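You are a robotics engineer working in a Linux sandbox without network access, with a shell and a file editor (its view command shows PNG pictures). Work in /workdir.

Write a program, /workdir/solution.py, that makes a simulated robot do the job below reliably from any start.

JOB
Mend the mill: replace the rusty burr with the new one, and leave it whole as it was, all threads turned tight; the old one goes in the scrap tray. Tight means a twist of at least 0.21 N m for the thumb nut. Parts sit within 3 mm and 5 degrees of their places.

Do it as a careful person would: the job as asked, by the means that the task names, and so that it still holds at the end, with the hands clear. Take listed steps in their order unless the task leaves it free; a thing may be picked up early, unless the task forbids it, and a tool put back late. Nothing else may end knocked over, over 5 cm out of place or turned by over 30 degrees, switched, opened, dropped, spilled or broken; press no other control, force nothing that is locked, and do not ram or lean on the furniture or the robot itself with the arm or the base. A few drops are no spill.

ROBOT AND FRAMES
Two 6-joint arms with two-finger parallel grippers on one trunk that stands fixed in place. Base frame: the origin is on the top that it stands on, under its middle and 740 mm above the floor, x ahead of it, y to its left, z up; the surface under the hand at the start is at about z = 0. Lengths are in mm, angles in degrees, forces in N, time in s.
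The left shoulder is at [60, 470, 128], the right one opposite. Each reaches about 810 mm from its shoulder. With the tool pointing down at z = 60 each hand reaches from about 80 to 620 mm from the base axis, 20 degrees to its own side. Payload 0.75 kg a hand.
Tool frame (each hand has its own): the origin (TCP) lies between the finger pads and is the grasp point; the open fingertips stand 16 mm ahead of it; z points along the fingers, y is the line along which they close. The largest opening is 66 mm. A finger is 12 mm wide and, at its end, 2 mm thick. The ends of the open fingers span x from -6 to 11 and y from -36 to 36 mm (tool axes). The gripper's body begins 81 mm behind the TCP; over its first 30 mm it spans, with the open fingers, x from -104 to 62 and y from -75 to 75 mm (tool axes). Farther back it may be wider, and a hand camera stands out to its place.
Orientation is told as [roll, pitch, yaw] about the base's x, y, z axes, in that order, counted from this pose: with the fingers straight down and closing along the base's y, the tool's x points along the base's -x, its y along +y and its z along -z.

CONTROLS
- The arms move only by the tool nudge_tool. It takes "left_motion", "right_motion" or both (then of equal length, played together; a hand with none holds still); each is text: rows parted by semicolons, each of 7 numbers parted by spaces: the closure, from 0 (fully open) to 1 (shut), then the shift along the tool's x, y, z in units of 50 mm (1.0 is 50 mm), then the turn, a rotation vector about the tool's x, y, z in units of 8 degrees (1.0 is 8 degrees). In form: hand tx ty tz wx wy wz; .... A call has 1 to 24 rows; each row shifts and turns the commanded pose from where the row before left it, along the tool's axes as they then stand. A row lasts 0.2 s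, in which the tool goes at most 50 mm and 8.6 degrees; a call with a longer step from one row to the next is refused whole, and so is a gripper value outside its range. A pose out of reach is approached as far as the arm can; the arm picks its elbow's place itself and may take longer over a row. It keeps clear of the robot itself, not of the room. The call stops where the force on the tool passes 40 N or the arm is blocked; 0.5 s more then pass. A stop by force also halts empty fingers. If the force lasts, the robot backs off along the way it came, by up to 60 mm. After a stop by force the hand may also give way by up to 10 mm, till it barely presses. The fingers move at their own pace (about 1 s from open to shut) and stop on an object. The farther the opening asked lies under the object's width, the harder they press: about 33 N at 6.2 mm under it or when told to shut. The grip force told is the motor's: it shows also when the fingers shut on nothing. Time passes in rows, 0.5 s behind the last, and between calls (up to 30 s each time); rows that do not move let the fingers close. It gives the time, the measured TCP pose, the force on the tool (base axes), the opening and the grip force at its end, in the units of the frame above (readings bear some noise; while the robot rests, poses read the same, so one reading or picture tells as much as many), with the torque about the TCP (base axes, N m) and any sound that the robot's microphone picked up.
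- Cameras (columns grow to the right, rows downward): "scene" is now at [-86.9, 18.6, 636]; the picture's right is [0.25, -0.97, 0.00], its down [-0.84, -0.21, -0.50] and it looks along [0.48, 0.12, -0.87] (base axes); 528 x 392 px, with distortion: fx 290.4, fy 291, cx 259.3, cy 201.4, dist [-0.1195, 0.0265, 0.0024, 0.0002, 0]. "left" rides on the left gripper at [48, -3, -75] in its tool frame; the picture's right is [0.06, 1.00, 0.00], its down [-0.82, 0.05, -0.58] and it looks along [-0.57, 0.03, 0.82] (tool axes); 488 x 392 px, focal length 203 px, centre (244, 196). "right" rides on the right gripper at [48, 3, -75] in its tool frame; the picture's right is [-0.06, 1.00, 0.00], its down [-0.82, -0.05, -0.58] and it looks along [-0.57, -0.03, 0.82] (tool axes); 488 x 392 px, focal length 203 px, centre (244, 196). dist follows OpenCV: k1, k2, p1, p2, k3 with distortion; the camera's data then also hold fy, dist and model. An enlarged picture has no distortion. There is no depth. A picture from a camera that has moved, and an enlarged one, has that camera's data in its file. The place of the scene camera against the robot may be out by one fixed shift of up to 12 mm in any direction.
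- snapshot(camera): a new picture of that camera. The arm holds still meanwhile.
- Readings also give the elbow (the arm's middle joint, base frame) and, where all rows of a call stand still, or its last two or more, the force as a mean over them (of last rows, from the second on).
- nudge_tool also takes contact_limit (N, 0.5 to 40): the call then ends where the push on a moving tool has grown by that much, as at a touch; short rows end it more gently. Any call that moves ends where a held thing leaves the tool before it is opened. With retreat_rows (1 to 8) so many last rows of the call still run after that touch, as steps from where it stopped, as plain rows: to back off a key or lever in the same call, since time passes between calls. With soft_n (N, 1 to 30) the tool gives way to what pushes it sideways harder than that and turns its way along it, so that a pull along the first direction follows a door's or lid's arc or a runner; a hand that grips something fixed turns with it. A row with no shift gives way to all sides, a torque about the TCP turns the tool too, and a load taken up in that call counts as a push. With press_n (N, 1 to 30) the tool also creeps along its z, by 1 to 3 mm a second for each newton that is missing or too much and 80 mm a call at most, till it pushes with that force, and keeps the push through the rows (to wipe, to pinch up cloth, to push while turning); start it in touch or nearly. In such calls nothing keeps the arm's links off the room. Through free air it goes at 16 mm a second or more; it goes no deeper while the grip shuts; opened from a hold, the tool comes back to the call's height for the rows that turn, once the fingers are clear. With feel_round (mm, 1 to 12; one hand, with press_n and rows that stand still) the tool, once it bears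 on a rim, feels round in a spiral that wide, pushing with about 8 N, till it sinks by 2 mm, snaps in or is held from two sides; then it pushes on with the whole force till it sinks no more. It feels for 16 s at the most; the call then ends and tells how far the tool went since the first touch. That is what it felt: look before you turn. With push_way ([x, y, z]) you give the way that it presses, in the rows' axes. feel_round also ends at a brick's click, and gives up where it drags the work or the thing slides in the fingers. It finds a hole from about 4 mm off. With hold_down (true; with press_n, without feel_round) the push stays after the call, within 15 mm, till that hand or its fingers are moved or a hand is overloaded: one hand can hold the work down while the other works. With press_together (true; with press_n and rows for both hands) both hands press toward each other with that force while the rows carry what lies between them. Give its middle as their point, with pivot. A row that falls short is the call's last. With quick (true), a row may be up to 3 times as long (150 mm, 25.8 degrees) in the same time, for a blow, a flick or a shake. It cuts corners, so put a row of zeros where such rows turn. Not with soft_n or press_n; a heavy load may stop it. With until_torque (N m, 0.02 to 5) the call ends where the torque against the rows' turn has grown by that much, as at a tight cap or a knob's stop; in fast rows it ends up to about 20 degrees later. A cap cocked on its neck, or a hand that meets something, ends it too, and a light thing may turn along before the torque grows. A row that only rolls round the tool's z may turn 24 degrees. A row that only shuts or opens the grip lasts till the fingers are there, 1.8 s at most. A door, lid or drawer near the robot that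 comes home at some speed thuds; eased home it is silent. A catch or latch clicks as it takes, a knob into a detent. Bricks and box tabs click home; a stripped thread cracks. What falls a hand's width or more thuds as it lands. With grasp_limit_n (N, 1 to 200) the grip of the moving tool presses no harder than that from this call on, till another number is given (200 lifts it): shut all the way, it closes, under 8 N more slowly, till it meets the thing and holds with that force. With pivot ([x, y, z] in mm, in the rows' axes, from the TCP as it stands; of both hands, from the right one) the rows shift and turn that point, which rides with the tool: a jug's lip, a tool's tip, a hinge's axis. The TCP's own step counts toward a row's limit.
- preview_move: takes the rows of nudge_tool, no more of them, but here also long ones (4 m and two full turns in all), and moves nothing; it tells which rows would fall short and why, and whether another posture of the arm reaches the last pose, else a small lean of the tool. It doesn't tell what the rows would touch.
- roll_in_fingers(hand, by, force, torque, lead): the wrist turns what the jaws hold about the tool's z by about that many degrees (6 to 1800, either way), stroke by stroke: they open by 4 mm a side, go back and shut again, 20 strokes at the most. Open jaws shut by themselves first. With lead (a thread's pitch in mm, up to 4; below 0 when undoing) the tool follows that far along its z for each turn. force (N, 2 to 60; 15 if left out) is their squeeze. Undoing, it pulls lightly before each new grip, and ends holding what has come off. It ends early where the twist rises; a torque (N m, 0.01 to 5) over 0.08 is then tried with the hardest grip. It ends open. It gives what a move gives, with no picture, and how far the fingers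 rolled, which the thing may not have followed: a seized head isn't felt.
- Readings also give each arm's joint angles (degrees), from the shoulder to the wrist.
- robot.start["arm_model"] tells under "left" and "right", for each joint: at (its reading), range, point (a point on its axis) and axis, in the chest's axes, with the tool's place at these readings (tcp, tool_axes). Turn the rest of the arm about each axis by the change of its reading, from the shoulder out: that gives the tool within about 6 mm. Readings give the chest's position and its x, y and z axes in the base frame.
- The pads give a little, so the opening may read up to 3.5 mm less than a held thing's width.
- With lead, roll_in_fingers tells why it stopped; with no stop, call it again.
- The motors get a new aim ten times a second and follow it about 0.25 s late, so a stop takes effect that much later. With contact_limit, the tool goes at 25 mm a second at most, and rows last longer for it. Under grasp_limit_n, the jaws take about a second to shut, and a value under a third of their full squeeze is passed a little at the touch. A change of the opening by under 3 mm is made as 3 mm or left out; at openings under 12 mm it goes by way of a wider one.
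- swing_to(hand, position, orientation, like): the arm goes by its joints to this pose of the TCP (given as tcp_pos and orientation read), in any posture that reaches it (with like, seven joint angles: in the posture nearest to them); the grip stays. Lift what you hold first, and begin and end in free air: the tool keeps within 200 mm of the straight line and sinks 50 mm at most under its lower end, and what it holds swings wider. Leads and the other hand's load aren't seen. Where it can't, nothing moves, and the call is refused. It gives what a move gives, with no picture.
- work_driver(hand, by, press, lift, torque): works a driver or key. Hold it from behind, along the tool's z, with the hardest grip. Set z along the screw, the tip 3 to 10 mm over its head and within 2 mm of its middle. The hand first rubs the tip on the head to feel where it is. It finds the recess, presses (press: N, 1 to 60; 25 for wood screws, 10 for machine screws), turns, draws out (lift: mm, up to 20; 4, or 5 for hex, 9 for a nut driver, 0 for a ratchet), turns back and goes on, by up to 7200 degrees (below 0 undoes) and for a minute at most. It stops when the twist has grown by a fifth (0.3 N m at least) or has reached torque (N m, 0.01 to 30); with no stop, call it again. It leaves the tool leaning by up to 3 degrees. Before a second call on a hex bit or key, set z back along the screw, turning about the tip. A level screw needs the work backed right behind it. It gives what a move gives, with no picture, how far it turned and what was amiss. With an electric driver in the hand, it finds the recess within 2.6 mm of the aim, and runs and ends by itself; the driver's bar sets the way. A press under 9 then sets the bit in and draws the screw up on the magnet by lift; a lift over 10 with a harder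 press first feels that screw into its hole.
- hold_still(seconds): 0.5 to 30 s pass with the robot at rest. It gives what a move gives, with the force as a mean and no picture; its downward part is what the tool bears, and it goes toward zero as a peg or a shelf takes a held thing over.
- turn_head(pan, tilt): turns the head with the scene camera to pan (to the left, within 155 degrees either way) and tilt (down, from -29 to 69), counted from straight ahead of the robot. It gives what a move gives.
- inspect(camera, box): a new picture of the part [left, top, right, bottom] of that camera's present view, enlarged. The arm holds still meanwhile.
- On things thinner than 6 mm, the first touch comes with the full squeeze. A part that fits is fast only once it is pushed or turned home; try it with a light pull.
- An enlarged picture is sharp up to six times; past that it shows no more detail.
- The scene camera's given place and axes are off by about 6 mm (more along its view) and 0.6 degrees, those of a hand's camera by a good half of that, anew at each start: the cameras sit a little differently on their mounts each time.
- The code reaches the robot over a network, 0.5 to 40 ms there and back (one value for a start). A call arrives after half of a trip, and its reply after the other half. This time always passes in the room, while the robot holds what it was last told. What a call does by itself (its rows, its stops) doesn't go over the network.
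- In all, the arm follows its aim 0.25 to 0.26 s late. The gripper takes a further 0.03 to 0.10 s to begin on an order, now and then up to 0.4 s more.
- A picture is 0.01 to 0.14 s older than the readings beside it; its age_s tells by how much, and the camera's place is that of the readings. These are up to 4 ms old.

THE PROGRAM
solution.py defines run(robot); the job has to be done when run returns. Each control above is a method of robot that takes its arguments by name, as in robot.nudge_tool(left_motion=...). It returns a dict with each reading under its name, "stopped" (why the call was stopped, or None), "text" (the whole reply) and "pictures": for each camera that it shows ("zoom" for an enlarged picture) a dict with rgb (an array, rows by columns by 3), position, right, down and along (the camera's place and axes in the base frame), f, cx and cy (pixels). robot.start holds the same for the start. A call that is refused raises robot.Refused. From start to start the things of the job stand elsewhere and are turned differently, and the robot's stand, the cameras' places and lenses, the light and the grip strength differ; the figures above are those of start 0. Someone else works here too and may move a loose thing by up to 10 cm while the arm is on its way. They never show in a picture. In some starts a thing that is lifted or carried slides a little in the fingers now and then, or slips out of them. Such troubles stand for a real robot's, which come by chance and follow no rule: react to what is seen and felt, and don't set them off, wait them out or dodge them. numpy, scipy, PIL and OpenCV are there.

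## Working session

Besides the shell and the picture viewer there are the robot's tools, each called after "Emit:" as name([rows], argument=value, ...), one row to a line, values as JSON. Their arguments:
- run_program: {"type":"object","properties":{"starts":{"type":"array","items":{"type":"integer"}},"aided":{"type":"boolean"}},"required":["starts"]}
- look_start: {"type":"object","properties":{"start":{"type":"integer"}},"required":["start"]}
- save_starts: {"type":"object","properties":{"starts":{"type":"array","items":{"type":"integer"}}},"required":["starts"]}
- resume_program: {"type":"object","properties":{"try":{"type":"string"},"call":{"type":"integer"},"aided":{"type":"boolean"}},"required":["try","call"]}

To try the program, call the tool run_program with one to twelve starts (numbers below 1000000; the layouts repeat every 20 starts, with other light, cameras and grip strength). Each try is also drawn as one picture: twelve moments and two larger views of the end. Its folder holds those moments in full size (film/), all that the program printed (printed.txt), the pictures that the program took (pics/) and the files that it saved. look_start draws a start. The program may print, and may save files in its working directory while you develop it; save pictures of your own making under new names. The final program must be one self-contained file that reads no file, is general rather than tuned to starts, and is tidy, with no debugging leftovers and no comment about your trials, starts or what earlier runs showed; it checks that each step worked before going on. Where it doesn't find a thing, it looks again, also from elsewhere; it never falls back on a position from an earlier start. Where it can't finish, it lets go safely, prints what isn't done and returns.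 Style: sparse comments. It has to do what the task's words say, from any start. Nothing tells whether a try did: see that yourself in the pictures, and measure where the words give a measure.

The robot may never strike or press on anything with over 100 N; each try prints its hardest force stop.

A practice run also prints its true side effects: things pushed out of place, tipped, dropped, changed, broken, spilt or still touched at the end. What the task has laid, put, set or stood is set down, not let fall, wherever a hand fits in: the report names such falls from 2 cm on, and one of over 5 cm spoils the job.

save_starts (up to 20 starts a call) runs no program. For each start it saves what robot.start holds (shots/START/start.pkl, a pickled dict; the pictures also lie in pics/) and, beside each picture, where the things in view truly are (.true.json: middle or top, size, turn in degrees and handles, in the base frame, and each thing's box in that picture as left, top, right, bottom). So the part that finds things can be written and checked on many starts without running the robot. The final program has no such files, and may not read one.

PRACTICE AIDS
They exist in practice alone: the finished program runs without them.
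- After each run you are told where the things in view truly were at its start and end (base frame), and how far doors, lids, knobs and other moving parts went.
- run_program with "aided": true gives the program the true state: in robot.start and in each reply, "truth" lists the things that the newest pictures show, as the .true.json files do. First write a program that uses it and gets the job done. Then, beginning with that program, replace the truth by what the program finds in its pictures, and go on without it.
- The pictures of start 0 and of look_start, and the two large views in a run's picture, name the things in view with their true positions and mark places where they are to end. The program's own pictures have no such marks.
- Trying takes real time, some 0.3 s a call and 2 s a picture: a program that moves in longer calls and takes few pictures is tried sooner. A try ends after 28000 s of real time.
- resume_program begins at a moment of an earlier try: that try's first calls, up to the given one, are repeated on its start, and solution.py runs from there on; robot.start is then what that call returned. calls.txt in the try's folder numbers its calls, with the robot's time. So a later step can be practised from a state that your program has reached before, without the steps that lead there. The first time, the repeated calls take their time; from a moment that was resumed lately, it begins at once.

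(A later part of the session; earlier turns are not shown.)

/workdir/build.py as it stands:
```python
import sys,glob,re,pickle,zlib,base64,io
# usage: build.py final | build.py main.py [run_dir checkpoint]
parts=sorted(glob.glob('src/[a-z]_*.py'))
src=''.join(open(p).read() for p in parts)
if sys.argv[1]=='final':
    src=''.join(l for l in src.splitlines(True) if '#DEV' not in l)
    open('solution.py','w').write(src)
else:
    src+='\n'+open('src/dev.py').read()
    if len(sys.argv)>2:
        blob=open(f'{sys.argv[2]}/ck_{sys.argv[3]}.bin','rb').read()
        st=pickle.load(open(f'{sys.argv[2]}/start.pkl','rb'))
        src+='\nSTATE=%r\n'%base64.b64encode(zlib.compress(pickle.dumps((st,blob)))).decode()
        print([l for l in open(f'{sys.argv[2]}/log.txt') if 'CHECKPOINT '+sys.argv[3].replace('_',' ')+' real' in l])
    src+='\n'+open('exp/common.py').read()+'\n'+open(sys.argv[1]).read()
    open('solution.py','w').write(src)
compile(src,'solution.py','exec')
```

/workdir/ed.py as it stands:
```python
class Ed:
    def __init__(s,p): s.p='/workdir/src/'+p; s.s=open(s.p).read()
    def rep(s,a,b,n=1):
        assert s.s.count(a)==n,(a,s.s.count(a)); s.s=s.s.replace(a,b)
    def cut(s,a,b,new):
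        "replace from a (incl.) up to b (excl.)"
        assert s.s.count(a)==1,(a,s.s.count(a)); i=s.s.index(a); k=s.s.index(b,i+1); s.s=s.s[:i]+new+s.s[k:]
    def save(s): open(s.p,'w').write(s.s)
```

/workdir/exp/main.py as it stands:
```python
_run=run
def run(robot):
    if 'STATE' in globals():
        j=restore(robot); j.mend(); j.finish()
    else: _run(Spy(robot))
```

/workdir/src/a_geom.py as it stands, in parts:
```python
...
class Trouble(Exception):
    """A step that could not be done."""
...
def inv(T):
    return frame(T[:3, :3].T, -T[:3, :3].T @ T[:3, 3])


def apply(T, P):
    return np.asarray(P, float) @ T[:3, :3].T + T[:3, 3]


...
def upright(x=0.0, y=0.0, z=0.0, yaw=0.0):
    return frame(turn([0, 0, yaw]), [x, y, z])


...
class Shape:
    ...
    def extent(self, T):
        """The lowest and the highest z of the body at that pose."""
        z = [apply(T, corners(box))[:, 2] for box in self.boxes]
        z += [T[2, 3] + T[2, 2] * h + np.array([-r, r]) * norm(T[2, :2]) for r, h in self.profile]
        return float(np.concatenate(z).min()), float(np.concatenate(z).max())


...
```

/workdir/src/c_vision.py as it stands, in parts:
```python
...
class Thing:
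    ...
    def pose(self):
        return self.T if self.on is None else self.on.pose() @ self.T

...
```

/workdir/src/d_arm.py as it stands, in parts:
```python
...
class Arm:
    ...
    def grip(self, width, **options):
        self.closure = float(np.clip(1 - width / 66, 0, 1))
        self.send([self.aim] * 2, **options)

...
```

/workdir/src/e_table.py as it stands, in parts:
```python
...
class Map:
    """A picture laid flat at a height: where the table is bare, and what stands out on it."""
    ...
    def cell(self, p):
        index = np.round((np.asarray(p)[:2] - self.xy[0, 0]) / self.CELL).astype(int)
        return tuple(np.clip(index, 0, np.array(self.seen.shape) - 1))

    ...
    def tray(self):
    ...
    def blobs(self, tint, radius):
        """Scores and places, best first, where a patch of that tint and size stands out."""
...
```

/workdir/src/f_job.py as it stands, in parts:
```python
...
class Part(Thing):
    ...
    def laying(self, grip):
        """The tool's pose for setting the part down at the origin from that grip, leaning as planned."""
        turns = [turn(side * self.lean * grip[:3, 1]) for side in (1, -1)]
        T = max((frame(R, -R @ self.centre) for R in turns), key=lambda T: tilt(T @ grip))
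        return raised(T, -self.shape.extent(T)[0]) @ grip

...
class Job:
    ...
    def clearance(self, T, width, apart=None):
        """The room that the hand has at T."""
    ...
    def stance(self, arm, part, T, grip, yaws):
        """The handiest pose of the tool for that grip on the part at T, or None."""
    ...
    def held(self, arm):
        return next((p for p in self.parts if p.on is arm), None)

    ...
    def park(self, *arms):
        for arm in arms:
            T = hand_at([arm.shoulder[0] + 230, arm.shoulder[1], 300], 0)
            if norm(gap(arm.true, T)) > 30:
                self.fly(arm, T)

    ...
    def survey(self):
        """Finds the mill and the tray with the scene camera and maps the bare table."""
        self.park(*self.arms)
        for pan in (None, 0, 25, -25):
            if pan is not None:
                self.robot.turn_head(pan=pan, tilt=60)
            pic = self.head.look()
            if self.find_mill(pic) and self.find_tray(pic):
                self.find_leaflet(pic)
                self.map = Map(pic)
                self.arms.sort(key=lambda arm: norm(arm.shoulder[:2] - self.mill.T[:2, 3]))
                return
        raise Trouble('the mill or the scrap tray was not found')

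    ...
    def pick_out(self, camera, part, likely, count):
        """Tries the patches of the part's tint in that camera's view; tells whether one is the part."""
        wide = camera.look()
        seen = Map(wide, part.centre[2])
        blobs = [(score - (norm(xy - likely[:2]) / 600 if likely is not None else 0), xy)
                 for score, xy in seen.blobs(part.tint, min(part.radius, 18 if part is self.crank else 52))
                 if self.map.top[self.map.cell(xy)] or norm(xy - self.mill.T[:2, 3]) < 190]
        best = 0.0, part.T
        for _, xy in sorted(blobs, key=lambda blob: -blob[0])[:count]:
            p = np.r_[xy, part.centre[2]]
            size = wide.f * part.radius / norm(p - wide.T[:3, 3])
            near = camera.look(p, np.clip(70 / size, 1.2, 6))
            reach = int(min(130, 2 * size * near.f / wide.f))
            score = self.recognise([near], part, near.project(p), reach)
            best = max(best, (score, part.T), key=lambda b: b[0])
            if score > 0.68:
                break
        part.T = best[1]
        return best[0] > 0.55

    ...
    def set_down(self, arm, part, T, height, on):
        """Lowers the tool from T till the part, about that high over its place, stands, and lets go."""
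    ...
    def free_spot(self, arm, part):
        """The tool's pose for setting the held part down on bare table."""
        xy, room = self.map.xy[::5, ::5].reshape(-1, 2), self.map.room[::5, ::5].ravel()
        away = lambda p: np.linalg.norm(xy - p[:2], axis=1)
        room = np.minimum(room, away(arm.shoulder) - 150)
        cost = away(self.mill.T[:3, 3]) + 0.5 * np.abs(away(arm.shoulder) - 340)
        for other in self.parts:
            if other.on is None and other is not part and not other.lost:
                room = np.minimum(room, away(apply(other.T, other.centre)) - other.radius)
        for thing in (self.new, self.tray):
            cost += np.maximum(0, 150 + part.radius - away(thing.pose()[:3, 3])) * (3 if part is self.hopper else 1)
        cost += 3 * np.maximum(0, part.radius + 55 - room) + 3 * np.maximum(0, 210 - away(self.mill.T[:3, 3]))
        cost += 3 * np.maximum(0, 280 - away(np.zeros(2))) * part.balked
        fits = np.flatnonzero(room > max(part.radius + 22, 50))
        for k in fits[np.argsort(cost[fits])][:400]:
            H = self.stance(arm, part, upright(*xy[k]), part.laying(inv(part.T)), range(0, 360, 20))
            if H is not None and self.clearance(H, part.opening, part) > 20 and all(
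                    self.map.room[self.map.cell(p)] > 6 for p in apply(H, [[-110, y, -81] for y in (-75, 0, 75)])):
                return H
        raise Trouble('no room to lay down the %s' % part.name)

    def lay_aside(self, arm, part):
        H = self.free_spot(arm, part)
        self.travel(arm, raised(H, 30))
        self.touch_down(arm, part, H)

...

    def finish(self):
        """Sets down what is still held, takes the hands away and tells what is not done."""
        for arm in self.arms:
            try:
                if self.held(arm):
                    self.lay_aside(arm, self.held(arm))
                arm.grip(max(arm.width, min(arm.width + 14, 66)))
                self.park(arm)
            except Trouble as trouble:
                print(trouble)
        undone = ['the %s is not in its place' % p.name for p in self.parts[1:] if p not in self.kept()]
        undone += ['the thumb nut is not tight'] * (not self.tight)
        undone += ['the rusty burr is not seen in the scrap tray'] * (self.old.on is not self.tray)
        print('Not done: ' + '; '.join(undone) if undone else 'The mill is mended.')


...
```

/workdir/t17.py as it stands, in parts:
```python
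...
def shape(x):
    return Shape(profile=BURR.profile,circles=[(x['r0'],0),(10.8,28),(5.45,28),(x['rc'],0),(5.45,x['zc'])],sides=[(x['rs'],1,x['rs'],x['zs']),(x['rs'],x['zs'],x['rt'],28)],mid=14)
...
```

```bash
cd /workdir && cp -r src src_old5 && cat > /tmp/e1.py <<'EOF'
from ed import Ed
e=Ed('f_job.py')
e.rep("                self.map = Map(pic)\n","                self.map = self.map or Map(pic)\n")
e.rep("""        room = np.minimum(room, away(arm.shoulder) - 150)
""","""        room = np.min([room, away(arm.shoulder) - 150, away(self.mill.T[:3, 3]) - 95, away(self.tray.T[:3, 3]) - 65], 0)
""")
e.cut("        fits = np.flatnonzero(room > max(part.radius + 22, 50))","        raise Trouble('no room to lay down",
"""        for margin in (20, 8):
            fits = np.flatnonzero(room > max(part.radius, 28) + margin + 2)
            for k in fits[np.argsort(cost[fits])][:400]:
                H = self.stance(arm, part, upright(*xy[k]), part.laying(inv(part.T)), range(0, 360, 20))
                if H is not None and self.clearance(H, part.opening, part) > margin and all(
                        self.map.room[self.map.cell(p)] > 6 for p in apply(H, [[-110, y, -81] for y in (-75, 0, 75)])):
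                    return H
""")
e.cut("    def finish(self):","        undone = ['the %s is not in its place'",
'''    def withdraw(self, arm):
        """Sets down what the hand still holds, if need be right where it is, and takes the hand away."""
        part = self.held(arm)
        try:
            if part:
                self.lay_aside(arm, part)
        except Trouble as trouble:
            print(trouble)
            if self.held(arm) and not isinstance(trouble, Slip):
                self.set_down(arm, part, arm.true, part.shape.extent(part.pose())[0], None)
        arm.grip(max(arm.width, min(arm.width + 14, 66)))
        self.park(arm)

    def finish(self):
        for arm in self.arms:
            try:
                self.withdraw(arm)
            except Trouble as trouble:
                print(trouble)
''')
e.rep("""        best = 0.0, part.T
        for _, xy in sorted(blobs""","""        if likely is not None and seen.seen[seen.cell(likely)]:
            blobs.append((0.3, likely[:2]))
        best = 0.0, part.T
        for _, xy in sorted(blobs""")
e.save()
EOF
python3 /tmp/e1.py && sed -n '/def free_spot/,/def lay_aside/p' src/f_job.py && python3 build.py exp/main.py && cat T.sh U.sh
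```

```text
    def free_spot(self, arm, part):
        """The tool's pose for setting the held part down on bare table."""
        xy, room = self.map.xy[::5, ::5].reshape(-1, 2), self.map.room[::5, ::5].ravel()
        away = lambda p: np.linalg.norm(xy - p[:2], axis=1)
        room = np.min([room, away(arm.shoulder) - 150, away(self.mill.T[:3, 3]) - 95, away(self.tray.T[:3, 3]) - 65], 0)
        cost = away(self.mill.T[:3, 3]) + 0.5 * np.abs(away(arm.shoulder) - 340)
        for other in self.parts:
            if other.on is None and other is not part and not other.lost:
                room = np.minimum(room, away(apply(other.T, other.centre)) - other.radius)
        for thing in (self.new, self.tray):
            cost += np.maximum(0, 150 + part.radius - away(thing.pose()[:3, 3])) * (3 if part is self.hopper else 1)
        cost += 3 * np.maximum(0, part.radius + 55 - room) + 3 * np.maximum(0, 210 - away(self.mill.T[:3, 3]))
        cost += 3 * np.maximum(0, 280 - away(np.zeros(2))) * part.balked
        for margin in (20, 8):
            fits = np.flatnonzero(room > max(part.radius, 28) + margin + 2)
            for k in fits[np.argsort(cost[fits])][:400]:
                H = self.stance(arm, part, upright(*xy[k]), part.laying(inv(part.T)), range(0, 360, 20))
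                if H is not None and self.clearance(H, part.opening, part) > margin and all(
                        self.map.room[self.map.cell(p)] > 6 for p in apply(H, [[-110, y, -81] for y in (-75, 0, 75)])):
                    return H
        raise Trouble('no room to lay down the %s' % part.name)

    def lay_aside(self, arm, part):
#!/bin/bash
# events of a run
grep "TROUBLE\|bears\|seated\|recognise\|inspect\|stopped in\|stopped:" $1/log.txt | grep -v "torque grew" | sed 's/\s\+/ /g; s/\[ /[/g' | cut -c1-${2:-150}
#!/bin/bash
# short log without noise
d=${1:-$(./L.sh)}; grep -v '    \. \|   miss \|CHECKP\|leaflet\|NOTE [0-9]* mill \|learn\|mount' $d/log.txt | awk '/TROUBLE/{t=1;print;next} t&&/TRUTH/{next} {t=0;print}' | sed 's/\s\+/ /g; s/\[ /[/g; s/ \]/]/g; s/ mill \[.*//; s/\[(0.*//' | cut -c1-${2:-130}
```

Emit:
run_program(starts=[12,1,24,25,28,30,31,33], aided=true)

```text
start 12: the program ran to its end; ended at 905 s after 576 calls; force stops 0; side effects: none; picture: runs/039_start12/film.png
truly, at the start (base frame, mm): coffee mill middle [276.0, -26.0, 99.0], turned -92.0 degrees; new burr middle [341.0, 279.0, 20.0], turned 133.0 degrees; ring burr middle [276.0, -26.0, 110.0], turned -92.0 degrees; bean hopper middle [276.0, -26.0, 145.0], turned -92.0 degrees; mill crank middle [275.0, -69.0, 196.0], turned -92.0 degrees; thumb nut middle [276.0, -26.0, 196.0], turned -92.0 degrees; rusty burr middle [276.0, -26.0, 111.0], turned -92.0 degrees; mill scrap top [323.0, -183.0, 4.0], turned -91.0 degrees; scrap tray middle [323.0, -183.0, 12.0], turned -91.0 degrees; spare part board middle [302.0, 232.0, 5.0], turned -103.0 degrees; coffee mill leaflet middle [542.0, -29.0, 133.0], turned -76.0 degrees
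truly, at the end (base frame, mm): coffee mill middle [276.0, -26.0, 99.0], turned -92.0 degrees; new burr middle [276.0, -26.0, 111.0], turned -10.0 degrees; ring burr middle [277.0, -25.0, 110.0], turned -90.0 degrees; bean hopper middle [277.0, -27.0, 145.0], turned -90.0 degrees; mill crank middle [274.0, -68.0, 196.0], turned -92.0 degrees; thumb nut middle [276.0, -26.0, 196.0], turned 168.0 degrees; rusty burr middle [321.0, -183.0, 18.0], turned -158.0 degrees; mill scrap top [324.0, -182.0, 4.0], turned -91.0 degrees; small yellow t-shirt middle [348.0, -561.0, 32.0], its own corners (two of the hem, then the upper outer ends) [[269.0, -565.0, 1.0], [341.0, -557.0, 1.0], [397.0, -659.0, 1.0], [293.0, -484.0, 1.0]], the middle of its top edge [432.0, -583.0, 5.0], 21% lying open; spare part board middle [302.0, 232.0, 5.0], turned -103.0 degrees; scrap tray middle [324.0, -182.0, 12.0], turned -91.0 degrees
The mill is mended.

start 1: the program ran to its end; ended at 767 s after 526 calls; force stops 0; side effects: none; picture: runs/039_start1/film.png
truly, at the start (base frame, mm): coffee mill middle [260.0, 131.0, 99.0], turned -114.0 degrees; new burr middle [224.0, 358.0, 20.0], turned -106.0 degrees; ring burr middle [260.0, 131.0, 110.0], turned -114.0 degrees; bean hopper middle [260.0, 131.0, 145.0], turned -114.0 degrees; mill crank middle [243.0, 92.0, 196.0], turned -114.0 degrees; thumb nut middle [260.0, 131.0, 196.0], turned -114.0 degrees; rusty burr middle [260.0, 131.0, 111.0], turned -114.0 degrees; mill scrap top [307.0, -73.0, 4.0], turned -74.0 degrees; small yellow t-shirt middle [298.0, -461.0, 32.0], its own corners (two of the hem, then the upper outer ends) [[219.0, -465.0, 1.0], [291.0, -457.0, 1.0], [347.0, -559.0, 1.0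], [243.0, -384.0, 1.0]], the middle of its top edge [382.0, -484.0, 5.0], 21% lying open; spare part board middle [255.0, 306.0, 5.0], turned -87.0 degrees; coffee mill leaflet middle [514.0, 192.0, 133.0], turned -94.0 degrees
truly, at the end (base frame, mm): coffee mill middle [264.0, 132.0, 99.0], turned -116.0 degrees; new burr middle [264.0, 131.0, 111.0], turned 42.0 degrees; ring burr middle [264.0, 131.0, 110.0], turned -128.0 degrees; bean hopper middle [264.0, 131.0, 145.0], turned -122.0 degrees; mill crank middle [245.0, 94.0, 196.0], turned -117.0 degrees; thumb nut middle [264.0, 132.0, 196.0], turned 149.0 degrees; rusty burr middle [306.0, -72.0, 18.0], turned -105.0 degrees; mill scrap top [307.0, -73.0, 4.0], turned -74.0 degrees; small yellow t-shirt middle [298.0, -461.0, 32.0], its own corners (two of the hem, then the upper outer ends) [[219.0, -465.0, 1.0], [291.0, -457.0, 1.0], [347.0, -559.0, 1.0], [243.0, -384.0, 1.0]], the middle of its top edge [382.0, -484.0, 5.0], 21% lying open; spare part board middle [255.0, 306.0, 5.0], turned -87.0 degrees; coffee mill leaflet middle [514.0, 192.0, 133.0], turned -94.0 degrees
The mill is mended.

start 24: the program ran to its end; ended at 838 s after 571 calls; force stops 0; side effects: none; picture: runs/039_start24/film.png
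truly, at the start (base frame, mm): coffee mill middle [208.0, -21.0, 99.0], turned -67.0 degrees; new burr middle [292.0, 152.0, 23.0], turned 14.0 degrees; ring burr middle [208.0, -21.0, 110.0], turned -67.0 degrees; bean hopper middle [208.0, -21.0, 145.0], turned -67.0 degrees; mill crank middle [224.0, -59.0, 196.0], turned -67.0 degrees; thumb nut middle [208.0, -21.0, 196.0], turned -67.0 degrees; rusty burr middle [208.0, -21.0, 111.0], turned -67.0 degrees; mill scrap top [340.0, -211.0, 4.0], turned -71.0 degrees; scrap tray middle [340.0, -211.0, 12.0], turned -71.0 degrees; coffee mill leaflet middle [556.0, -159.0, 133.0], turned -96.0 degrees; spare part board middle [295.0, 170.0, 5.0], turned -90.0 degrees
truly, at the end (base frame, mm): coffee mill middle [208.0, -21.0, 99.0], turned -67.0 degrees; new burr middle [208.0, -21.0, 111.0], turned -5.0 degrees; ring burr middle [208.0, -21.0, 110.0], turned -42.0 degrees; bean hopper middle [207.0, -21.0, 145.0], turned -60.0 degrees; mill crank middle [224.0, -60.0, 196.0], turned -67.0 degrees; thumb nut middle [208.0, -21.0, 196.0], turned -167.0 degrees; rusty burr middle [339.0, -211.0, 18.0], turned -113.0 degrees; mill scrap top [340.0, -210.0, 4.0], turned -71.0 degrees; small yellow t-shirt middle [348.0, -611.0, 32.0], its own corners (two of the hem, then the upper outer ends) [[269.0, -615.0, 1.0], [341.0, -607.0, 1.0], [397.0, -709.0, 1.0], [294.0, -534.0, 1.0]], the middle of its top edge [432.0, -633.0, 5.0], 21% lying open; scrap tray middle [340.0, -210.0, 12.0], turned -71.0 degrees; spare part board middle [295.0, 170.0, 5.0], turned -90.0 degrees
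the ring burr is not where it was
The mill is mended.

start 25: the program ran to its end; ended at 819 s after 564 calls; force stops 0; side effects: none; picture: runs/039_start25/film.png
truly, at the start (base frame, mm): coffee mill middle [180.0, 74.0, 99.0], turned -95.0 degrees; new burr middle [229.0, 230.0, 23.0], turned -61.0 degrees; ring burr middle [180.0, 74.0, 110.0], turned -95.0 degrees; bean hopper middle [180.0, 74.0, 145.0], turned -95.0 degrees; mill crank middle [176.0, 32.0, 196.0], turned -95.0 degrees; thumb nut middle [180.0, 74.0, 196.0], turned -95.0 degrees; rusty burr middle [180.0, 74.0, 111.0], turned -95.0 degrees; mill scrap top [248.0, -124.0, 4.0], turned -95.0 degrees; small yellow t-shirt middle [298.0, -561.0, 32.0], its own corners (two of the hem, then the upper outer ends) [[219.0, -565.0, 1.0], [291.0, -557.0, 1.0], [347.0, -659.0, 1.0], [243.0, -484.0, 1.0]], the middle of its top edge [382.0, -584.0, 5.0], 21% lying open; spare part board middle [264.0, 236.0, 5.0], turned -87.0 degrees; scrap tray middle [248.0, -124.0, 12.0], turned -95.0 degrees; coffee mill leaflet middle [525.0, -85.0, 133.0], turned -101.0 degrees
truly, at the end (base frame, mm): coffee mill middle [180.0, 74.0, 99.0], turned -95.0 degrees; new burr middle [180.0, 74.0, 111.0], turned -96.0 degrees; ring burr middle [180.0, 75.0, 110.0], turned -83.0 degrees; bean hopper middle [181.0, 75.0, 145.0], turned -87.0 degrees; mill crank middle [176.0, 32.0, 196.0], turned -95.0 degrees; thumb nut middle [180.0, 74.0, 196.0], turned 161.0 degrees; rusty burr middle [247.0, -126.0, 18.0], turned -175.0 degrees; mill scrap top [248.0, -127.0, 4.0], turned -95.0 degrees; small yellow t-shirt middle [298.0, -561.0, 32.0], its own corners (two of the hem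, then the upper outer ends) [[219.0, -565.0, 1.0], [291.0, -557.0, 1.0], [347.0, -659.0, 1.0], [243.0, -484.0, 1.0]], the middle of its top edge [382.0, -584.0, 5.0], 21% lying open; spare part board middle [264.0, 236.0, 5.0], turned -88.0 degrees
the fingers missed the crank
The mill is mended.

start 28: the program ran to its end; ended at 784 s after 536 calls; force stops 0; side effects: none; picture: runs/039_start28/film.png
truly, at the start (base frame, mm): coffee mill middle [229.0, 107.0, 99.0], turned -98.0 degrees; new burr middle [222.0, 277.0, 23.0], turned -8.0 degrees; ring burr middle [229.0, 107.0, 110.0], turned -98.0 degrees; bean hopper middle [229.0, 107.0, 145.0], turned -98.0 degrees; mill crank middle [224.0, 65.0, 196.0], turned -98.0 degrees; thumb nut middle [229.0, 107.0, 196.0], turned -98.0 degrees; rusty burr middle [229.0, 107.0, 111.0], turned -98.0 degrees; mill scrap top [291.0, -74.0, 4.0], turned -71.0 degrees; small yellow t-shirt middle [298.0, -461.0, 32.0], its own corners (two of the hem, then the upper outer ends) [[219.0, -465.0, 1.0], [291.0, -457.0, 1.0], [347.0, -559.0, 1.0], [243.0, -384.0, 1.0]], the middle of its top edge [382.0, -484.0, 5.0], 21% lying open; spare part board middle [245.0, 320.0, 5.0], turned -90.0 degrees; coffee mill leaflet middle [526.0, 169.0, 133.0], turned -88.0 degrees
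truly, at the end (base frame, mm): coffee mill middle [230.0, 108.0, 99.0], turned -97.0 degrees; new burr middle [231.0, 108.0, 111.0], turned 39.0 degrees; ring burr middle [231.0, 107.0, 110.0], turned -109.0 degrees; bean hopper middle [230.0, 107.0, 145.0], turned -100.0 degrees; mill crank middle [225.0, 66.0, 196.0], turned -98.0 degrees; thumb nut middle [230.0, 108.0, 196.0], turned 75.0 degrees; rusty burr middle [291.0, -74.0, 18.0], turned -53.0 degrees; mill scrap top [291.0, -74.0, 4.0], turned -71.0 degrees; small yellow t-shirt middle [298.0, -461.0, 32.0], its own corners (two of the hem, then the upper outer ends) [[219.0, -465.0, 1.0], [291.0, -457.0, 1.0], [347.0, -559.0, 1.0], [243.0, -384.0, 1.0]], the middle of its top edge [382.0, -484.0, 5.0], 21% lying open; spare part board middle [245.0, 320.0, 5.0], turned -90.0 degrees; coffee mill leaflet middle [526.0, 169.0, 133.0], turned -88.0 degrees
The mill is mended.

start 30: the program ran to its end; ended at 779 s after 520 calls; force stops 0; side effects: none; picture: runs/039_start30/film.png
truly, at the start (base frame, mm): coffee mill middle [180.0, 54.0, 99.0], turned -61.0 degrees; new burr middle [306.0, 306.0, 23.0], turned -23.0 degrees; ring burr middle [180.0, 54.0, 110.0], turned -61.0 degrees; bean hopper middle [180.0, 54.0, 145.0], turned -61.0 degrees; mill crank middle [200.0, 17.0, 196.0], turned -61.0 degrees; thumb nut middle [180.0, 54.0, 196.0], turned -61.0 degrees; rusty burr middle [180.0, 54.0, 111.0], turned -61.0 degrees; mill scrap top [331.0, -135.0, 4.0], turned -88.0 degrees; scrap tray middle [331.0, -135.0, 12.0], turned -88.0 degrees; spare part board middle [297.0, 264.0, 5.0], turned -85.0 degrees; coffee mill leaflet middle [550.0, 47.0, 133.0],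 turned -78.0 degrees
truly, at the end (base frame, mm): coffee mill middle [180.0, 54.0, 99.0], turned -61.0 degrees; new burr middle [180.0, 54.0, 111.0], turned -45.0 degrees; ring burr middle [179.0, 54.0, 110.0], turned -71.0 degrees; bean hopper middle [179.0, 54.0, 145.0], turned -59.0 degrees; mill crank middle [200.0, 17.0, 196.0], turned -62.0 degrees; thumb nut middle [180.0, 54.0, 196.0], turned 150.0 degrees; rusty burr middle [331.0, -135.0, 18.0], turned -61.0 degrees; mill scrap top [331.0, -135.0, 4.0], turned -88.0 degrees; small yellow t-shirt middle [348.0, -511.0, 32.0], its own corners (two of the hem, then the upper outer ends) [[269.0, -515.0, 1.0], [341.0, -507.0, 1.0], [397.0, -609.0, 1.0], [293.0, -434.0, 1.0]], the middle of its top edge [432.0, -534.0, 5.0], 21% lying open; spare part board middle [297.0, 264.0, 5.0], turned -85.0 degrees; scrap tray middle [331.0, -135.0, 12.0], turned -88.0 degrees
The mill is mended.

start 31: the program ran to its end; ended at 838 s after 557 calls; force stops 0; side effects: none; picture: runs/039_start31/film.png
truly, at the start (base frame, mm): coffee mill middle [237.0, -22.0, 99.0], turned -74.0 degrees; new burr middle [320.0, 131.0, 23.0], turned 164.0 degrees; ring burr middle [237.0, -22.0, 110.0], turned -74.0 degrees; bean hopper middle [237.0, -22.0, 145.0], turned -74.0 degrees; mill crank middle [249.0, -63.0, 196.0], turned -74.0 degrees; thumb nut middle [237.0, -22.0, 196.0], turned -74.0 degrees; rusty burr middle [237.0, -22.0, 111.0], turned -74.0 degrees; mill scrap top [309.0, -221.0, 4.0], turned -94.0 degrees; scrap tray middle [309.0, -221.0, 12.0], turned -94.0 degrees; coffee mill leaflet middle [529.0, 73.0, 133.0], turned -101.0 degrees
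truly, at the end (base frame, mm): coffee mill middle [237.0, -22.0, 99.0], turned -74.0 degrees; new burr middle [238.0, -22.0, 111.0], turned 150.0 degrees; ring burr middle [238.0, -22.0, 110.0], turned -89.0 degrees; bean hopper middle [239.0, -22.0, 145.0], turned -82.0 degrees; mill crank middle [249.0, -63.0, 196.0], turned -75.0 degrees; thumb nut middle [237.0, -22.0, 196.0], turned 175.0 degrees; rusty burr middle [310.0, -218.0, 18.0], turned -144.0 degrees; mill scrap top [309.0, -221.0, 4.0], turned -94.0 degrees; small yellow t-shirt middle [348.0, -611.0, 32.0], its own corners (two of the hem, then the upper outer ends) [[269.0, -615.0, 1.0], [341.0, -607.0, 1.0], [397.0, -709.0, 1.0], [294.0, -534.0, 1.0]], the middle of its top edge [432.0, -633.0, 5.0], 21% lying open; scrap tray middle [309.0, -221.0, 12.0], turned -94.0 degrees; spare part board middle [295.0, 170.0, 5.0], turned -90.0 degrees
The mill is mended.

start 33: the program ran to its end; ended at 884 s after 597 calls; force stops 0; side effects: none; picture: runs/039_start33/film.png
truly, at the start (base frame, mm): coffee mill middle [238.0, 91.0, 99.0], turned -99.0 degrees; new burr middle [341.0, 355.0, 23.0], turned 172.0 degrees; ring burr middle [238.0, 91.0, 110.0], turned -99.0 degrees; bean hopper middle [238.0, 91.0, 145.0], turned -99.0 degrees; mill crank middle [232.0, 49.0, 196.0], turned -99.0 degrees; thumb nut middle [238.0, 91.0, 196.0], turned -99.0 degrees; rusty burr middle [238.0, 91.0, 111.0], turned -99.0 degrees; mill scrap top [301.0, -83.0, 4.0], turned -82.0 degrees; small yellow t-shirt middle [348.0, -461.0, 32.0], its own corners (two of the hem, then the upper outer ends) [[269.0, -465.0, 1.0], [341.0, -457.0, 1.0], [397.0, -559.0, 1.0], [293.0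, -384.0, 1.0]], the middle of its top edge [432.0, -484.0, 5.0], 21% lying open; coffee mill leaflet middle [543.0, 171.0, 133.0], turned -88.0 degrees; spare part board middle [298.0, 325.0, 5.0], turned -90.0 degrees; scrap tray middle [301.0, -83.0, 12.0], turned -82.0 degrees
truly, at the end (base frame, mm): coffee mill middle [238.0, 90.0, 99.0], turned -98.0 degrees; new burr middle [238.0, 90.0, 111.0], turned 114.0 degrees; ring burr middle [238.0, 90.0, 110.0], turned -111.0 degrees; bean hopper middle [237.0, 90.0, 145.0], turned -89.0 degrees; mill crank middle [231.0, 49.0, 196.0], turned -99.0 degrees; thumb nut middle [238.0, 90.0, 196.0], turned 168.0 degrees; rusty burr middle [302.0, -85.0, 18.0], turned -171.0 degrees; mill scrap top [303.0, -86.0, 4.0], turned -82.0 degrees; small yellow t-shirt middle [348.0, -461.0, 32.0], its own corners (two of the hem, then the upper outer ends) [[269.0, -465.0, 1.0], [341.0, -457.0, 1.0], [397.0, -559.0, 1.0], [293.0, -384.0, 1.0]], the middle of its top edge [432.0, -484.0, 5.0], 21% lying open; spare part board middle [297.0, 324.0, 5.0], turned -90.0 degrees; coffee mill leaflet middle [543.0, 171.0, 133.0], turned -88.0 degrees
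the rusty burr does not come off
The mill is mended.
```

```bash
cd /workdir && for s in 25 33 1; do echo "== $s"; ./T.sh runs/039_start$s 140; done
```

```text
== 25
[5] NOTE 2 recognise new burr 0.39 [663.39 -440.9 31.07] 142.15 [(np.float64(0.18), 90), (np.float64(0.17), 38), (0.39, 142), (np.float64(0.
[6] NOTE 3 recognise new burr 0.51 [733.93 415.66 26.37] 96.04 [(0.46, 94), (0.48, 97), (0.51, 96), (0.42, 96), (0.46, 114), (0.43, 77), (0.
[7] NOTE 4 recognise new burr 0.78 [225.03 243.38 3.63] 0.50 [(0.78, 0), (0.51, 23), (0.5, 21), (0.43, 21), (0.78, 1), (0.54, 20), (0.6, 8),
[298] bears new burr 3.46 0 [-0.3 0.35] [0.01 -0.97 97.62 -0.12 0.24 60.38]
[298] seated new burr [0.01 -0.97 97.62 -0.12 0.24 60.38]
[303] NOTE 35 inspect new burr 0.65 0.65 [1.17 0.5 97.31 -0.23 -1.14 -0. ] True
[339] bears ring burr 2.38 0 [0.36 -0.26] [0.51 -0.73 92.66 -0.29 -0.27 10.36]
[339] seated ring burr [0.51 -0.73 92.66 -0.29 -0.27 10.36]
[344] NOTE 40 inspect ring burr 0.79 0.79 [0.01 0.39 93.46 -0.03 0.36 -0. ] True
[380] bears hopper 3.30 0 [-1.27 -0.47] [-0.64 -0.9 117.93 -0.51 0.11 0.66]
[380] seated hopper [-0.64 -0.9 117.93 -0.51 0.11 0.66]
[385] NOTE 46 inspect hopper 0.70 0.70 [-0.89 1.16 118.99 -0.15 0.09 -0. ] True
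[391] TROUBLE Slip the fingers missed the crank crank
[398] NOTE 49 recognise crank 0.82 [424.81 287.16 2.81] 0.64 [(0.82, 1), (0.48, 175), (0.42, 176), (0.56, 10), (0.46, 11), (0.42, 176), (0.3
[425] bears crank 2.59 0 [-1.18 -0.7 ] [-0.12 -0.35 178.29 -0.22 0.11 -0.15]
[425] seated crank [-0.12 -0.35 178.29 -0.22 0.11 -0.15]
[430] NOTE 54 inspect crank 0.75 0.74 [0.23 0.17 178.44 0.51 3.23 -0.36] True
[450] bears thumb nut 3.22 0 [0.71 -0.4 ] [0.16 -0.25 194.32 0.46 -0.47 -160.74]
[450] seated thumb nut [0.16 -0.25 194.32 0.46 -0.47 -160.74]
[455] NOTE 59 inspect thumb nut 0.76 0.76 [0.03 -0.1 194.76 0.74 -0.62 -0. ] True
[562] NOTE 69 recognise rusty burr 0.74 [240.93 -115.02 2.73] 1.08 [(0.74, 1), (np.float64(0.45), 67), (0.52, 11), (0.51, 11), (0.51, 18), (
== 33
[5] NOTE 2 recognise new burr 0.82 [329.06 352.45 9.65] 0.98 [(0.82, 1), (0.82, 1), (0.41, 90), (np.float64(0.33), 95), (0.34, 127), (0.51, 
[249] TROUBLE Stuck the rusty burr does not come off rusty burr
[254] NOTE 29 inspect rusty burr 0.67 0.67 [-0.38 -0.08 97.53 -0.01 0.25 -0. ] True
[345] bears new burr 2.84 0 [-0.4 -0.84] [1.31 -0.82 96.64 -0.69 0.42 71.35]
[345] seated new burr [1.31 -0.82 96.64 -0.69 0.42 71.35]
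[350] NOTE 37 inspect new burr 0.70 0.70 [0.52 0.34 97.34 -0.07 0.31 0. ] True
[387] bears ring burr 3.67 0 [-0.44 -0.53] [0.6 -0.95 92.87 -0.55 -0.43 -10.73]
[387] seated ring burr [0.6 -0.95 92.87 -0.55 -0.43 -10.73]
[392] NOTE 42 inspect ring burr 0.75 0.75 [0.13 0.03 93.51 -0.11 0.18 0. ] True
[426] bears hopper 2.79 0 [-0.85 -0.51] [0.22 -1.49 116.81 -0.47 0.07 11.24]
[426] seated hopper [0.22 -1.49 116.81 -0.47 0.07 11.24]
[431] NOTE 47 inspect hopper 0.66 0.66 [-1.44 -1.67 119.49 0.07 -0.49 0. ] True
[451] bears crank 3.27 0 [-0.02 -0.07] [0.7 0.93 196.44 -0.3 -0.19 0.08]
[457] bears crank 4.08 1 [-1.02 -1.37] [0.8 1.18 187.35 -0.7 -0.14 0.17]
[464] bears crank 3.70 2 [-1.02 -1.37] [-0.02 1.56 178.66 -0.38 0.02 0.12]
[464] seated crank [-0.02 1.56 178.66 -0.38 0.02 0.12]
[469] NOTE 52 inspect crank 0.74 0.74 [-1.11 0.02 177.23 -0.66 2.04 -0.55] True
[487] bears thumb nut 3.29 0 [-1.73 -0.22] [0.58 0.21 196.82 -0.49 -0. -161.99]
[489] bears thumb nut 3.51 1 [-1.73 -0.22] [0.17 1.18 194.73 -0.67 -0.49 -162.05]
[489] seated thumb nut [0.17 1.18 194.73 -0.67 -0.49 -162.05]
[494] NOTE 57 inspect thumb nut 0.77 0.78 [-1.43 -0.3 193.53 0.35 -0.88 0. ] True
[595] NOTE 67 recognise rusty burr 0.71 [286.75 -87.43 5.4 ] 0.63 [(0.71, 1), (0.36, 18), (0.36, 91), (0.43, 83), (0.61, 5), (0.48, 18), (0.
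== 1
[5] NOTE 2 recognise new burr 0.77 [228.53 359.25 7.51] 23.79 [(0.77, 24), (0.77, 24), (0.42, 122), (0.49, 151), (0.55, 142), (0.43, 96), (0
[276] bears new burr 4.11 0 [-0.39 0.11] [0.99 -0.68 97.1 -0.69 -0.3 20.08]
[276] seated new burr [0.99 -0.68 97.1 -0.69 -0.3 20.08]
[281] NOTE 27 inspect new burr 0.66 0.66 [0.39 0.46 97.49 0.31 0.16 -0. ] True
[316] bears ring burr 3.84 0 [-0.56 -0.46] [0.69 -0.73 93. -0.42 -0.31 -9.74]
[316] seated ring burr [0.69 -0.73 93. -0.42 -0.31 -9.74]
[321] NOTE 32 inspect ring burr 0.74 0.75 [0.48 0.02 93.07 -0.35 0.04 0. ] True
[352] bears hopper 2.13 0 [0.18 -1.98] [0.89 -3.31 127.58 -1.01 -0.35 -0.34]
[364] bears hopper 2.49 0 [0.88 -0.42] [1.14 -0.96 117.98 -0.39 -0.41 -0.7 ]
[364] seated hopper [1.14 -0.96 117.98 -0.39 -0.41 -0.7 ]
[369] NOTE 39 inspect hopper 0.68 0.67 [0.16 0.42 120.05 -0.22 0.15 0. ] True
[394] bears crank 2.30 0 [-0.59 -0.4 ] [0.17 0.45 186.3 -0.04 -0.11 -0.05]
[399] bears crank 3.50 1 [-0.59 -0.4 ] [-0.25 0.59 178.55 -0.13 0.16 0.17]
[399] seated crank [-0.25 0.59 178.55 -0.13 0.16 0.17]
[404] NOTE 44 inspect crank 0.72 0.71 [-0.33 -0.03 178.41 -1.04 2.7 -0.35] True
[424] bears thumb nut 2.71 0 [0.37 -0.03] [-0.11 0.25 194.41 0.05 -0.23 -149.93]
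[424] seated thumb nut [-0.11 0.25 194.41 0.05 -0.23 -149.93]
[429] NOTE 49 inspect thumb nut 0.75 0.77 [-0.8 -0.41 193.98 -0.15 1.16 0. ] True
[524] NOTE 59 recognise rusty burr 0.72 [312. -66.83 4.29] 1.48 [(0.72, 1), (0.47, 14), (np.float64(0.42), 67), (0.38, 17), (0.48, 20), (np.
```

```bash
cd /workdir && cat seg.py; python3 seg.py runs/039_start25 385 400 200; echo; python3 seg.py runs/039_start33 236 256 200
```

```text
import sys,re
d,a,b=sys.argv[1],int(sys.argv[2]),int(sys.argv[3]); w=int(sys.argv[4]) if len(sys.argv)>4 else 170
prev=None
for l in open(d+'/log.txt'):
    m=re.match(r'\[(\d+)\]',l)
    if not m or not a<=int(m.group(1))<=b: continue
    l=re.sub(r'\s+',' ',l.rstrip()).replace('[ ','[').replace(' ]',']')
    if ' miss [' in l and prev: prev+=' M'+re.search(r'miss (\[[^\]]*\])',l).group(1)+('' if 'True' in l else '*'); continue
    if prev: print(prev[:w])
    prev=l
print(prev[:w])
[385] NOTE 45 sight all 0.75 mil 0.77 sha 0.63 [173.31 85.35 -0.33] [-0.07 -0. -94.95]
[385] NOTE 46 inspect hopper 0.70 0.70 [-0.89 1.16 118.99 -0.15 0.09 -0.] True
[385] TRUTH hopper [181.0, 75.0, 145.0] -87.00 0 mill [180.0, 74.0, 99.0]
[385] TRUTH mill [180.0, 74.0, 99.0] -95.00 0 mill [180.0, 74.0, 99.0]
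[385] CHECKPOINT step385 real 792
[386] . l 569.10 [379.88 277.53 73.59] [-1. 0.3 -21.2] F [1.1 -0.7 2.3] tw -0.01 w 38.00 0.00 M[0.37 -0.14 2.09 -0.67 0.15 -0.13]
[388] NOTE 47 locate crank 0.82 [376.57 279.08 -0.86] 0.43
[389] . l 571.50 [378.21 278.04 28.71] [-0.4 0.1 -20.9] F [2.2 -1.9 2.] tw -0.00 w 38.00 0.00 M[-1.06 -0.05 -0.95 -0. 0.13 0.18]
[390] . l 573.00 [379.28 277.11 17.51] [-0.5 -0.2 -20.8] F [1.4 -1. 3.5] tw -0.09 w 38.00 0.10 M[0. -0.98 1.85 -0.21 -0.11 0.26]
[391] . l 574.30 [378.48 277.42 16.01] [-0.4 0.1 -20.8] F [-1.6 0.8 1.5] tw -0.03 w 0.00 26.20
[391] TRUTH crank [476.0, 268.0, 18.0] -13.00 0 mill [180.0, 74.0, 99.0]
[391] TROUBLE Slip the fingers missed the crank crank
[391] TRUTH rusty burr [247.0, -126.0, 18.0] -175.00 0 mill [180.0, 74.0, 99.0]
[391] TRUTH new burr [180.0, 74.0, 111.0] -96.00 0 mill [180.0, 74.0, 99.0]
[391] TRUTH ring burr [180.0, 75.0, 110.0] -83.00 0 mill [180.0, 74.0, 99.0]
[391] TRUTH hopper [181.0, 75.0, 145.0] -87.00 0 mill [180.0, 74.0, 99.0]
[391] TRUTH crank [476.0, 268.0, 18.0] -13.00 0 mill [180.0, 74.0, 99.0]
[391] TRUTH thumb nut [1.0, 193.0, 8.0] 153.00 0 mill [180.0, 74.0, 99.0]
[391] TRUTH mill [180.0, 74.0, 99.0] -95.00 0 mill [180.0, 74.0, 99.0]
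[392] . l 575.60 [378.68 277.41 15.81] [-0.4 0. -20.8] F [0.5 -1.1 2.2] tw -0.04 w 14.00 0.10
[393] . l 577.40 [379.74 277.46 45.91] [-0.3 -0.1 -20.9] F [1.9 -0.6 -5.5] tw -0.05 w 14.00 0.00 M[1.06 0.04 0.1 0.08 -0.14 -0.07]
[393] CHECKPOINT step393 real 804
[394] . l 581.70 [287.37 470.55 301.28] [-0.9 -0.2 -0.7] F [1.5 -0.5 -3.] tw 0.01 w 14.00 0.10 M[-2.63 0.55 1.28 -0.5 -0.54 0.32]
[396] NOTE 48 mill 0.74 [173.26 85.5 0.51] -94.73 0.24
[396] leaflet 0.75 [528.89 -76.89 135.56] -10.99
[398] NOTE 49 recognise crank 0.82 [424.81 287.16 2.81] 0.64 [(0.82, 1), (0.48, 175), (0.42, 176), (0.56, 10), (0.46, 11), (0.42, 176), (0.3, 91), (0.82, 1)]
[398] CHECKPOINT step398 real 814
[399] . l 590.00 [426.82 284.06 69.65] [0.2 1.6 -13.9] F [3.5 -1.9 2.2] tw -0.01 w 38.00 0.20 M[-1.1 -2.43 -4.63 0.69 0.38 -0.57]

[236] . r 387.10 [223.31 84.08 140.94] [-1.3 -33.6 74.9] F [-1.9 -4.3 -0.2] tw -0.06 w 36.40 32.60 M[0.13 -0.41 -1.28 0.22 0.04 -0.12]*
[237] . r 388.00 [223.22 84.01 138.81] [-1.4 -33. 74.8] F [-1.8 -8.2 -2.7] tw 0.04 w 36.30 32.40 M[0.03 -0.48 -0.91 -0.38 0.12 -0.27]*
[238] . r 388.90 [223.4 84.2 137.12] [-1.4 -33.2 74.9] F [1.7 6.1 0.8] tw 0.04 w 36.30 33.00 M[0.22 -0.29 -0.1 -0.19 0.06 -0.17]*
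[239] . r 389.90 [223.25 84.1 134.55] [-1.5 -33.4 74.9] F [0.8 3.6 2.6] tw -0.04 w 36.20 33.30 M[0.07 -0.39 -0.18 -0.01 -0.06 -0.21]*
[240] . r 390.80 [223.14 83.79 132.75] [-1.4 -33.5 74.9] F [0.5 3. 3.] tw -0.05 w 36.20 32.80 M[-0.04 -0.7 0.52 0.1 -0.01 -0.15]*
[241] . r 391.70 [223.12 83.79 130.05] [-1.4 -33.5 74.9] F [0.4 1.7 2.7] tw -0.07 w 36.20 32.60 M[-0.06 -0.7 0.32 0.1 -0.01 -0.14]*
[242] . r 392.60 [223.23 84.1 125.62] [-1.3 -33.1 74.8] F [-2.4 -9.6 -2.7] tw -0.04 w 36.20 33.60 M[0.05 -0.39 -1.61 -0.26 0.18 -0.19]*
[243] . r 393.50 [223.31 84. 124.13] [-1.4 -33.2 74.9] F [1.8 6.2 0.6] tw 0.07 w 36.20 32.70 M[0.12 -0.49 -0.6 -0.18 0.07 -0.14]*
[244] . r 394.40 [223.18 83.8 121.24] [-1.4 -33.3 74.9] F [0.6 1.3 1.6] tw -0.07 w 36.20 32.80 M[-0.01 -0.69 -0.99 -0.09 0.05 -0.13]*
[245] . r 395.30 [223.28 83.99 118.43] [-1.3 -33.2 74.8] F [-1. 0.4 1.7] tw -0.05 w 36.20 33.00 M[0.09 -0.5 -1.3 -0.16 0.16 -0.17]*
[246] . r 396.20 [223.35 84.58 117.85] [-1.3 -33.5 74.8] F [-0.2 -0.9 4.8] tw 0.02 w 36.20 33.20 M[0.16 0.09 0.63 0.13 0.08 -0.16]*
[247] . r 397.10 [223.52 84.98 117.67] [-1.4 -33.7 74.8] F [0.6 0. 6.2] tw -0.00 w 36.00 32.80 M[0.34 0.49 2.95 0.3 -0.05 -0.21]*
[247] down rusty burr [224.84 89.01 97.43] 2.19
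[248] . r 398.30 [222.7 84.51 115.47] [-1.5 -33.5 74.9] F [0.4 0.2 2.9] tw 0.06 w 50.00 0.00
[249] . r 400.20 [221.51 84.56 151.9] [-1.4 -32.7 74.7] F [0.6 2.1 -5.6] tw -0.05 w 50.00 0.10 M[-1.19 0.05 -8.57 -0.75 0.27 -0.25]
[249] TRUTH rusty burr [238.0, 92.0, 111.0] -107.00 0 mill [238.0, 91.0, 99.0]
[249] TROUBLE Stuck the rusty burr does not come off rusty burr
[249] TRUTH rusty burr [238.0, 92.0, 111.0] -107.00 0 mill [238.0, 91.0, 99.0]
[249] TRUTH new burr [341.0, 355.0, 23.0] 172.00 0 mill [238.0, 91.0, 99.0]
[249] TRUTH ring burr [128.0, -96.0, 17.0] -161.00 0 mill [238.0, 91.0, 99.0]
[249] TRUTH hopper [303.0, 610.0, 26.0] -3.00 0 mill [238.0, 91.0, 99.0]
[249] TRUTH crank [410.0, 492.0, 18.0] 1.00 0 mill [238.0, 91.0, 99.0]
[249] TRUTH thumb nut [52.0, 235.0, 8.0] 159.00 0 mill [238.0, 91.0, 99.0]
[249] TRUTH mill [238.0, 91.0, 99.0] -99.00 0 mill [238.0, 91.0, 99.0]
[250] . r 401.10 [221.71 84.65 152.6] [-1.4 -32.8 74.7] F [1.1 1.7 -4.3] tw -0.00 w 50.00 0.00
[251] . r 402.80 [221. 84.78 182.3] [-1.6 -32.8 75.] F [0.8 2.2 -5.] tw -0.02 w 50.00 0.00 M[-0.7 0.12 -0.3 -0.05 -0.17 0.11]
[252] . r 405.30 [196.15 -3.99 203.46] [0.4 -13.9 78.] F [3.1 10.1 2.1] tw -0.02 w 66.00 0.00 M[-1.3 0.28 3.24 0.33 0.3 0.22]
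[254] NOTE 28 sight all 0.84 mil 0.85 sha 0.74 [224.79 88.78 -0.46] [0.03 0.11 -99.05]
[254] NOTE 29 inspect rusty burr 0.67 0.67 [-0.38 -0.08 97.53 -0.01 0.25 -0.] True
[254] TRUTH rusty burr [238.0, 92.0, 111.0] -107.00 0 mill [238.0, 91.0, 99.0]
[254] TRUTH mill [238.0, 91.0, 99.0] -99.00 0 mill [238.0, 91.0, 99.0]
[254] CHECKPOINT step254 real 531
[255] . r 408.90 [223.66 85.71 234.01] [-1.6 -31.8 75.5] F [-3.6 -9.6 -2.2] tw 0.04 w 50.00 0.00 M[-0.03 0.13 2.38 0.24 -0.17 -0.15]
```

```bash
cd /workdir && python3 seg.py runs/039_start33 208 236 170
```

```text
[208] . r 348.10 [210.18 42.05 252.29] [0.5 -8.5 78.8] F [-5.1 -13.9 -6.4] tw -0.02 w 66.00 0.10 M[-0.63 -0.35 -0.83 -0.13 0.24 0.5]
[210] NOTE 24 sight all 0.80 mil 0.83 sha 0.69 rus 0.61 [224.73 88.34 0.95] [-0.03 0.01 -99.04]
[210] . r 348.10 [209.92 42.32 251.67] [0.5 -8.5 78.8] F [-5.1 -13.9 -6.4] tw -0.02 w 66.00 0.10
[210] learn right [0.77 0.02 0.14 -0.92 -1.61 4.13 -13.43 -3.27 0.36 -1.05] [-0.2 -0.3 -0.2 0.4 0.3 -0.2 -0.5 0.3 -0.7 -0. 0.5 0.3 0.6 0.1 0.6 -0.1 0.1 -0.1]
[211] . r 354.00 [289.64 -468.99 303.92] [1.4 0.5 4.6] F [-4.5 -0.1 -5.8] tw -0.06 w 66.00 0.10 M[-0.46 0.91 3.92 0.47 -0.85 -0.05]
[213] NOTE 25 mill 0.79 [224.58 89.05 -0.07] -99.04 0.02
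[213] leaflet 0.79 [543.09 166.49 134.5] 2.45
[214] . r 361.20 [224.27 85.34 224.53] [-1.6 -30.7 75.4] F [-1.3 -8.2 -3.] tw -0.01 w 50.00 0.10
[215] . r 362.10 [223.97 85.54 224.52] [-1.6 -30.7 75.5] F [-1.1 -6.1 -1.] tw -0.00 w 50.00 0.10 M[0.52 -0.22 -7.48 -0.82 0.11 -0.16]
[217] NOTE 26 sight all 0.81 mil 0.85 sha 0.76 rus 0.65 [224.56 87.87 -0.16] [-0.06 -0.04 -98.99] rusty burr [-0.3 0.1 97.8 -0.2 0.6 -0.]
[218] . r 364.50 [225.09 85.11 141.81] [-1.5 -32. 75.6] F [-0.1 1.6 3.3] tw 0.04 w 50.00 0.10 M[1.42 0.34 -1.61 -0.18 -0.22 0.2]
[220] NOTE 27 sight all 0.79 mil 0.83 sha 0.78 rus 0.64 [224.67 88. 0.08] [0.05 0.04 -98.96] rusty burr [-0.6 0.2 97.3 -0.1 0.4 -0.]
[221] . r 366.00 [224.89 83.91 131.63] [-1.5 -32. 75.3] F [1.2 0.2 3.3] tw 0.06 w 50.00 0.00 M[1.07 -1.11 -0.56 0.06 -0.17 -0.09]
[222] . r 366.90 [224.02 86.13 134.12] [-1.4 -32. 75.3] F [-2.1 -9.2 -1.1] tw 0.04 w 50.00 0.00 M[0.2 1.1 1.94 0.08 -0.09 -0.04]
[223] . r 368.40 [224.36 84.61 119.3] [-1.2 -31.7 75.2] F [-0.4 1.2 3.4] tw -0.07 w 50.00 0.00 M[0.54 -0.41 1.11 -0.17 0.16 -0.01]
[224] . r 369.70 [223.32 85.22 117.72] [-1.1 -31.9 75.] F [-1.7 -4.7 2.1] tw 0.02 w 36.90 32.90
[224] TRUTH rusty burr [238.0, 91.0, 111.0] -100.00 0 mill [238.0, 91.0, 99.0]
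[225] . r 370.60 [223.46 84.73 119.18] [-1.1 -31.5 75.] F [-0.2 -1.8 -4.4] tw 0.03 w 36.90 33.30 M[0.14 -0.53 -2.55 0.02 0.15 -0.01]*
[226] . r 371.70 [223.36 84.75 120.49] [-1.2 -31.4 74.9] F [1.1 0.5 -6.1] tw 0.04 w 36.90 33.00 M[0.04 -0.51 -5.25 -0.1 0.1 -0.17]*
[227] . r 373.50 [223.34 84.77 126.64] [-1.2 -30.8 74.9] F [2.6 4. -7.3] tw 0.01 w 36.90 33.10 M[0.02 -0.49 -11.1 -0.68 0.25 -0.2]*
[228] . r 375.40 [223.11 84.91 134.83] [-1. -29.6 75.] F [0.6 -1.1 -4.3] tw -0.05 w 36.90 32.50 M[-0.28 -0.57 -3.05 -0.38 0.22 -0.06]*
[229] . r 376.90 [223.35 84.89 137.8] [-1.2 -30.4 74.9] F [5. 15.5 -1.8] tw -0.01 w 36.90 32.70 M[0.03 -0.37 -11.93 -1.06 0.35 -0.23]*
[230] . r 378.80 [223.16 84.84 136.29] [-1.1 -31.6 74.9] F [2.8 4.3 -6.5] tw -0.04 w 36.70 33.20 M[-0.09 -0.22 -13.3 -1.3 0.61 -0.14]*
[231] . r 380.90 [223.59 85.46 149.73] [-1. -28.3 74.9] F [-1.9 -4.7 -5.3] tw -0.04 w 36.60 32.70 M[0.13 -0.23 -0.28 -0.22 0.06 -0.24]*
[232] . r 382.40 [223.05 85.4 150.39] [-1.1 -30.4 75.] F [4.7 12.5 -1.4] tw -0.02 w 36.60 32.90 M[-0.27 0.13 -11.35 -1.05 0.42 -0.12]*
[233] . r 384.40 [223.19 84.49 149.23] [-1.4 -33.4 75.1] F [2. 5.2 -6.4] tw -0.09 w 36.50 33.40 M[0.01 -0.37 -12.21 -1.05 0.39 -0.08]*
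[234] . r 385.30 [222.92 84.09 146.16] [-1.5 -33.7 75.] F [2. 1.3 1.9] tw 0.00 w 36.40 33.20 M[-0.27 -0.4 -1.07 0.27 -0.15 -0.13]*
[235] . r 386.20 [222.94 84.09 145.95] [-1.4 -33.6 75.] F [-1.6 -4.8 -0.9] tw -0.04 w 36.40 32.90 M[-0.25 -0.4 1.22 0.2 -0.05 -0.08]*
[236] . r 387.10 [223.31 84.08 140.94] [-1.3 -33.6 74.9] F [-1.9 -4.3 -0.2] tw -0.06 w 36.40 32.60 M[0.13 -0.41 -1.28 0.22 0.04 -0.12]*
```

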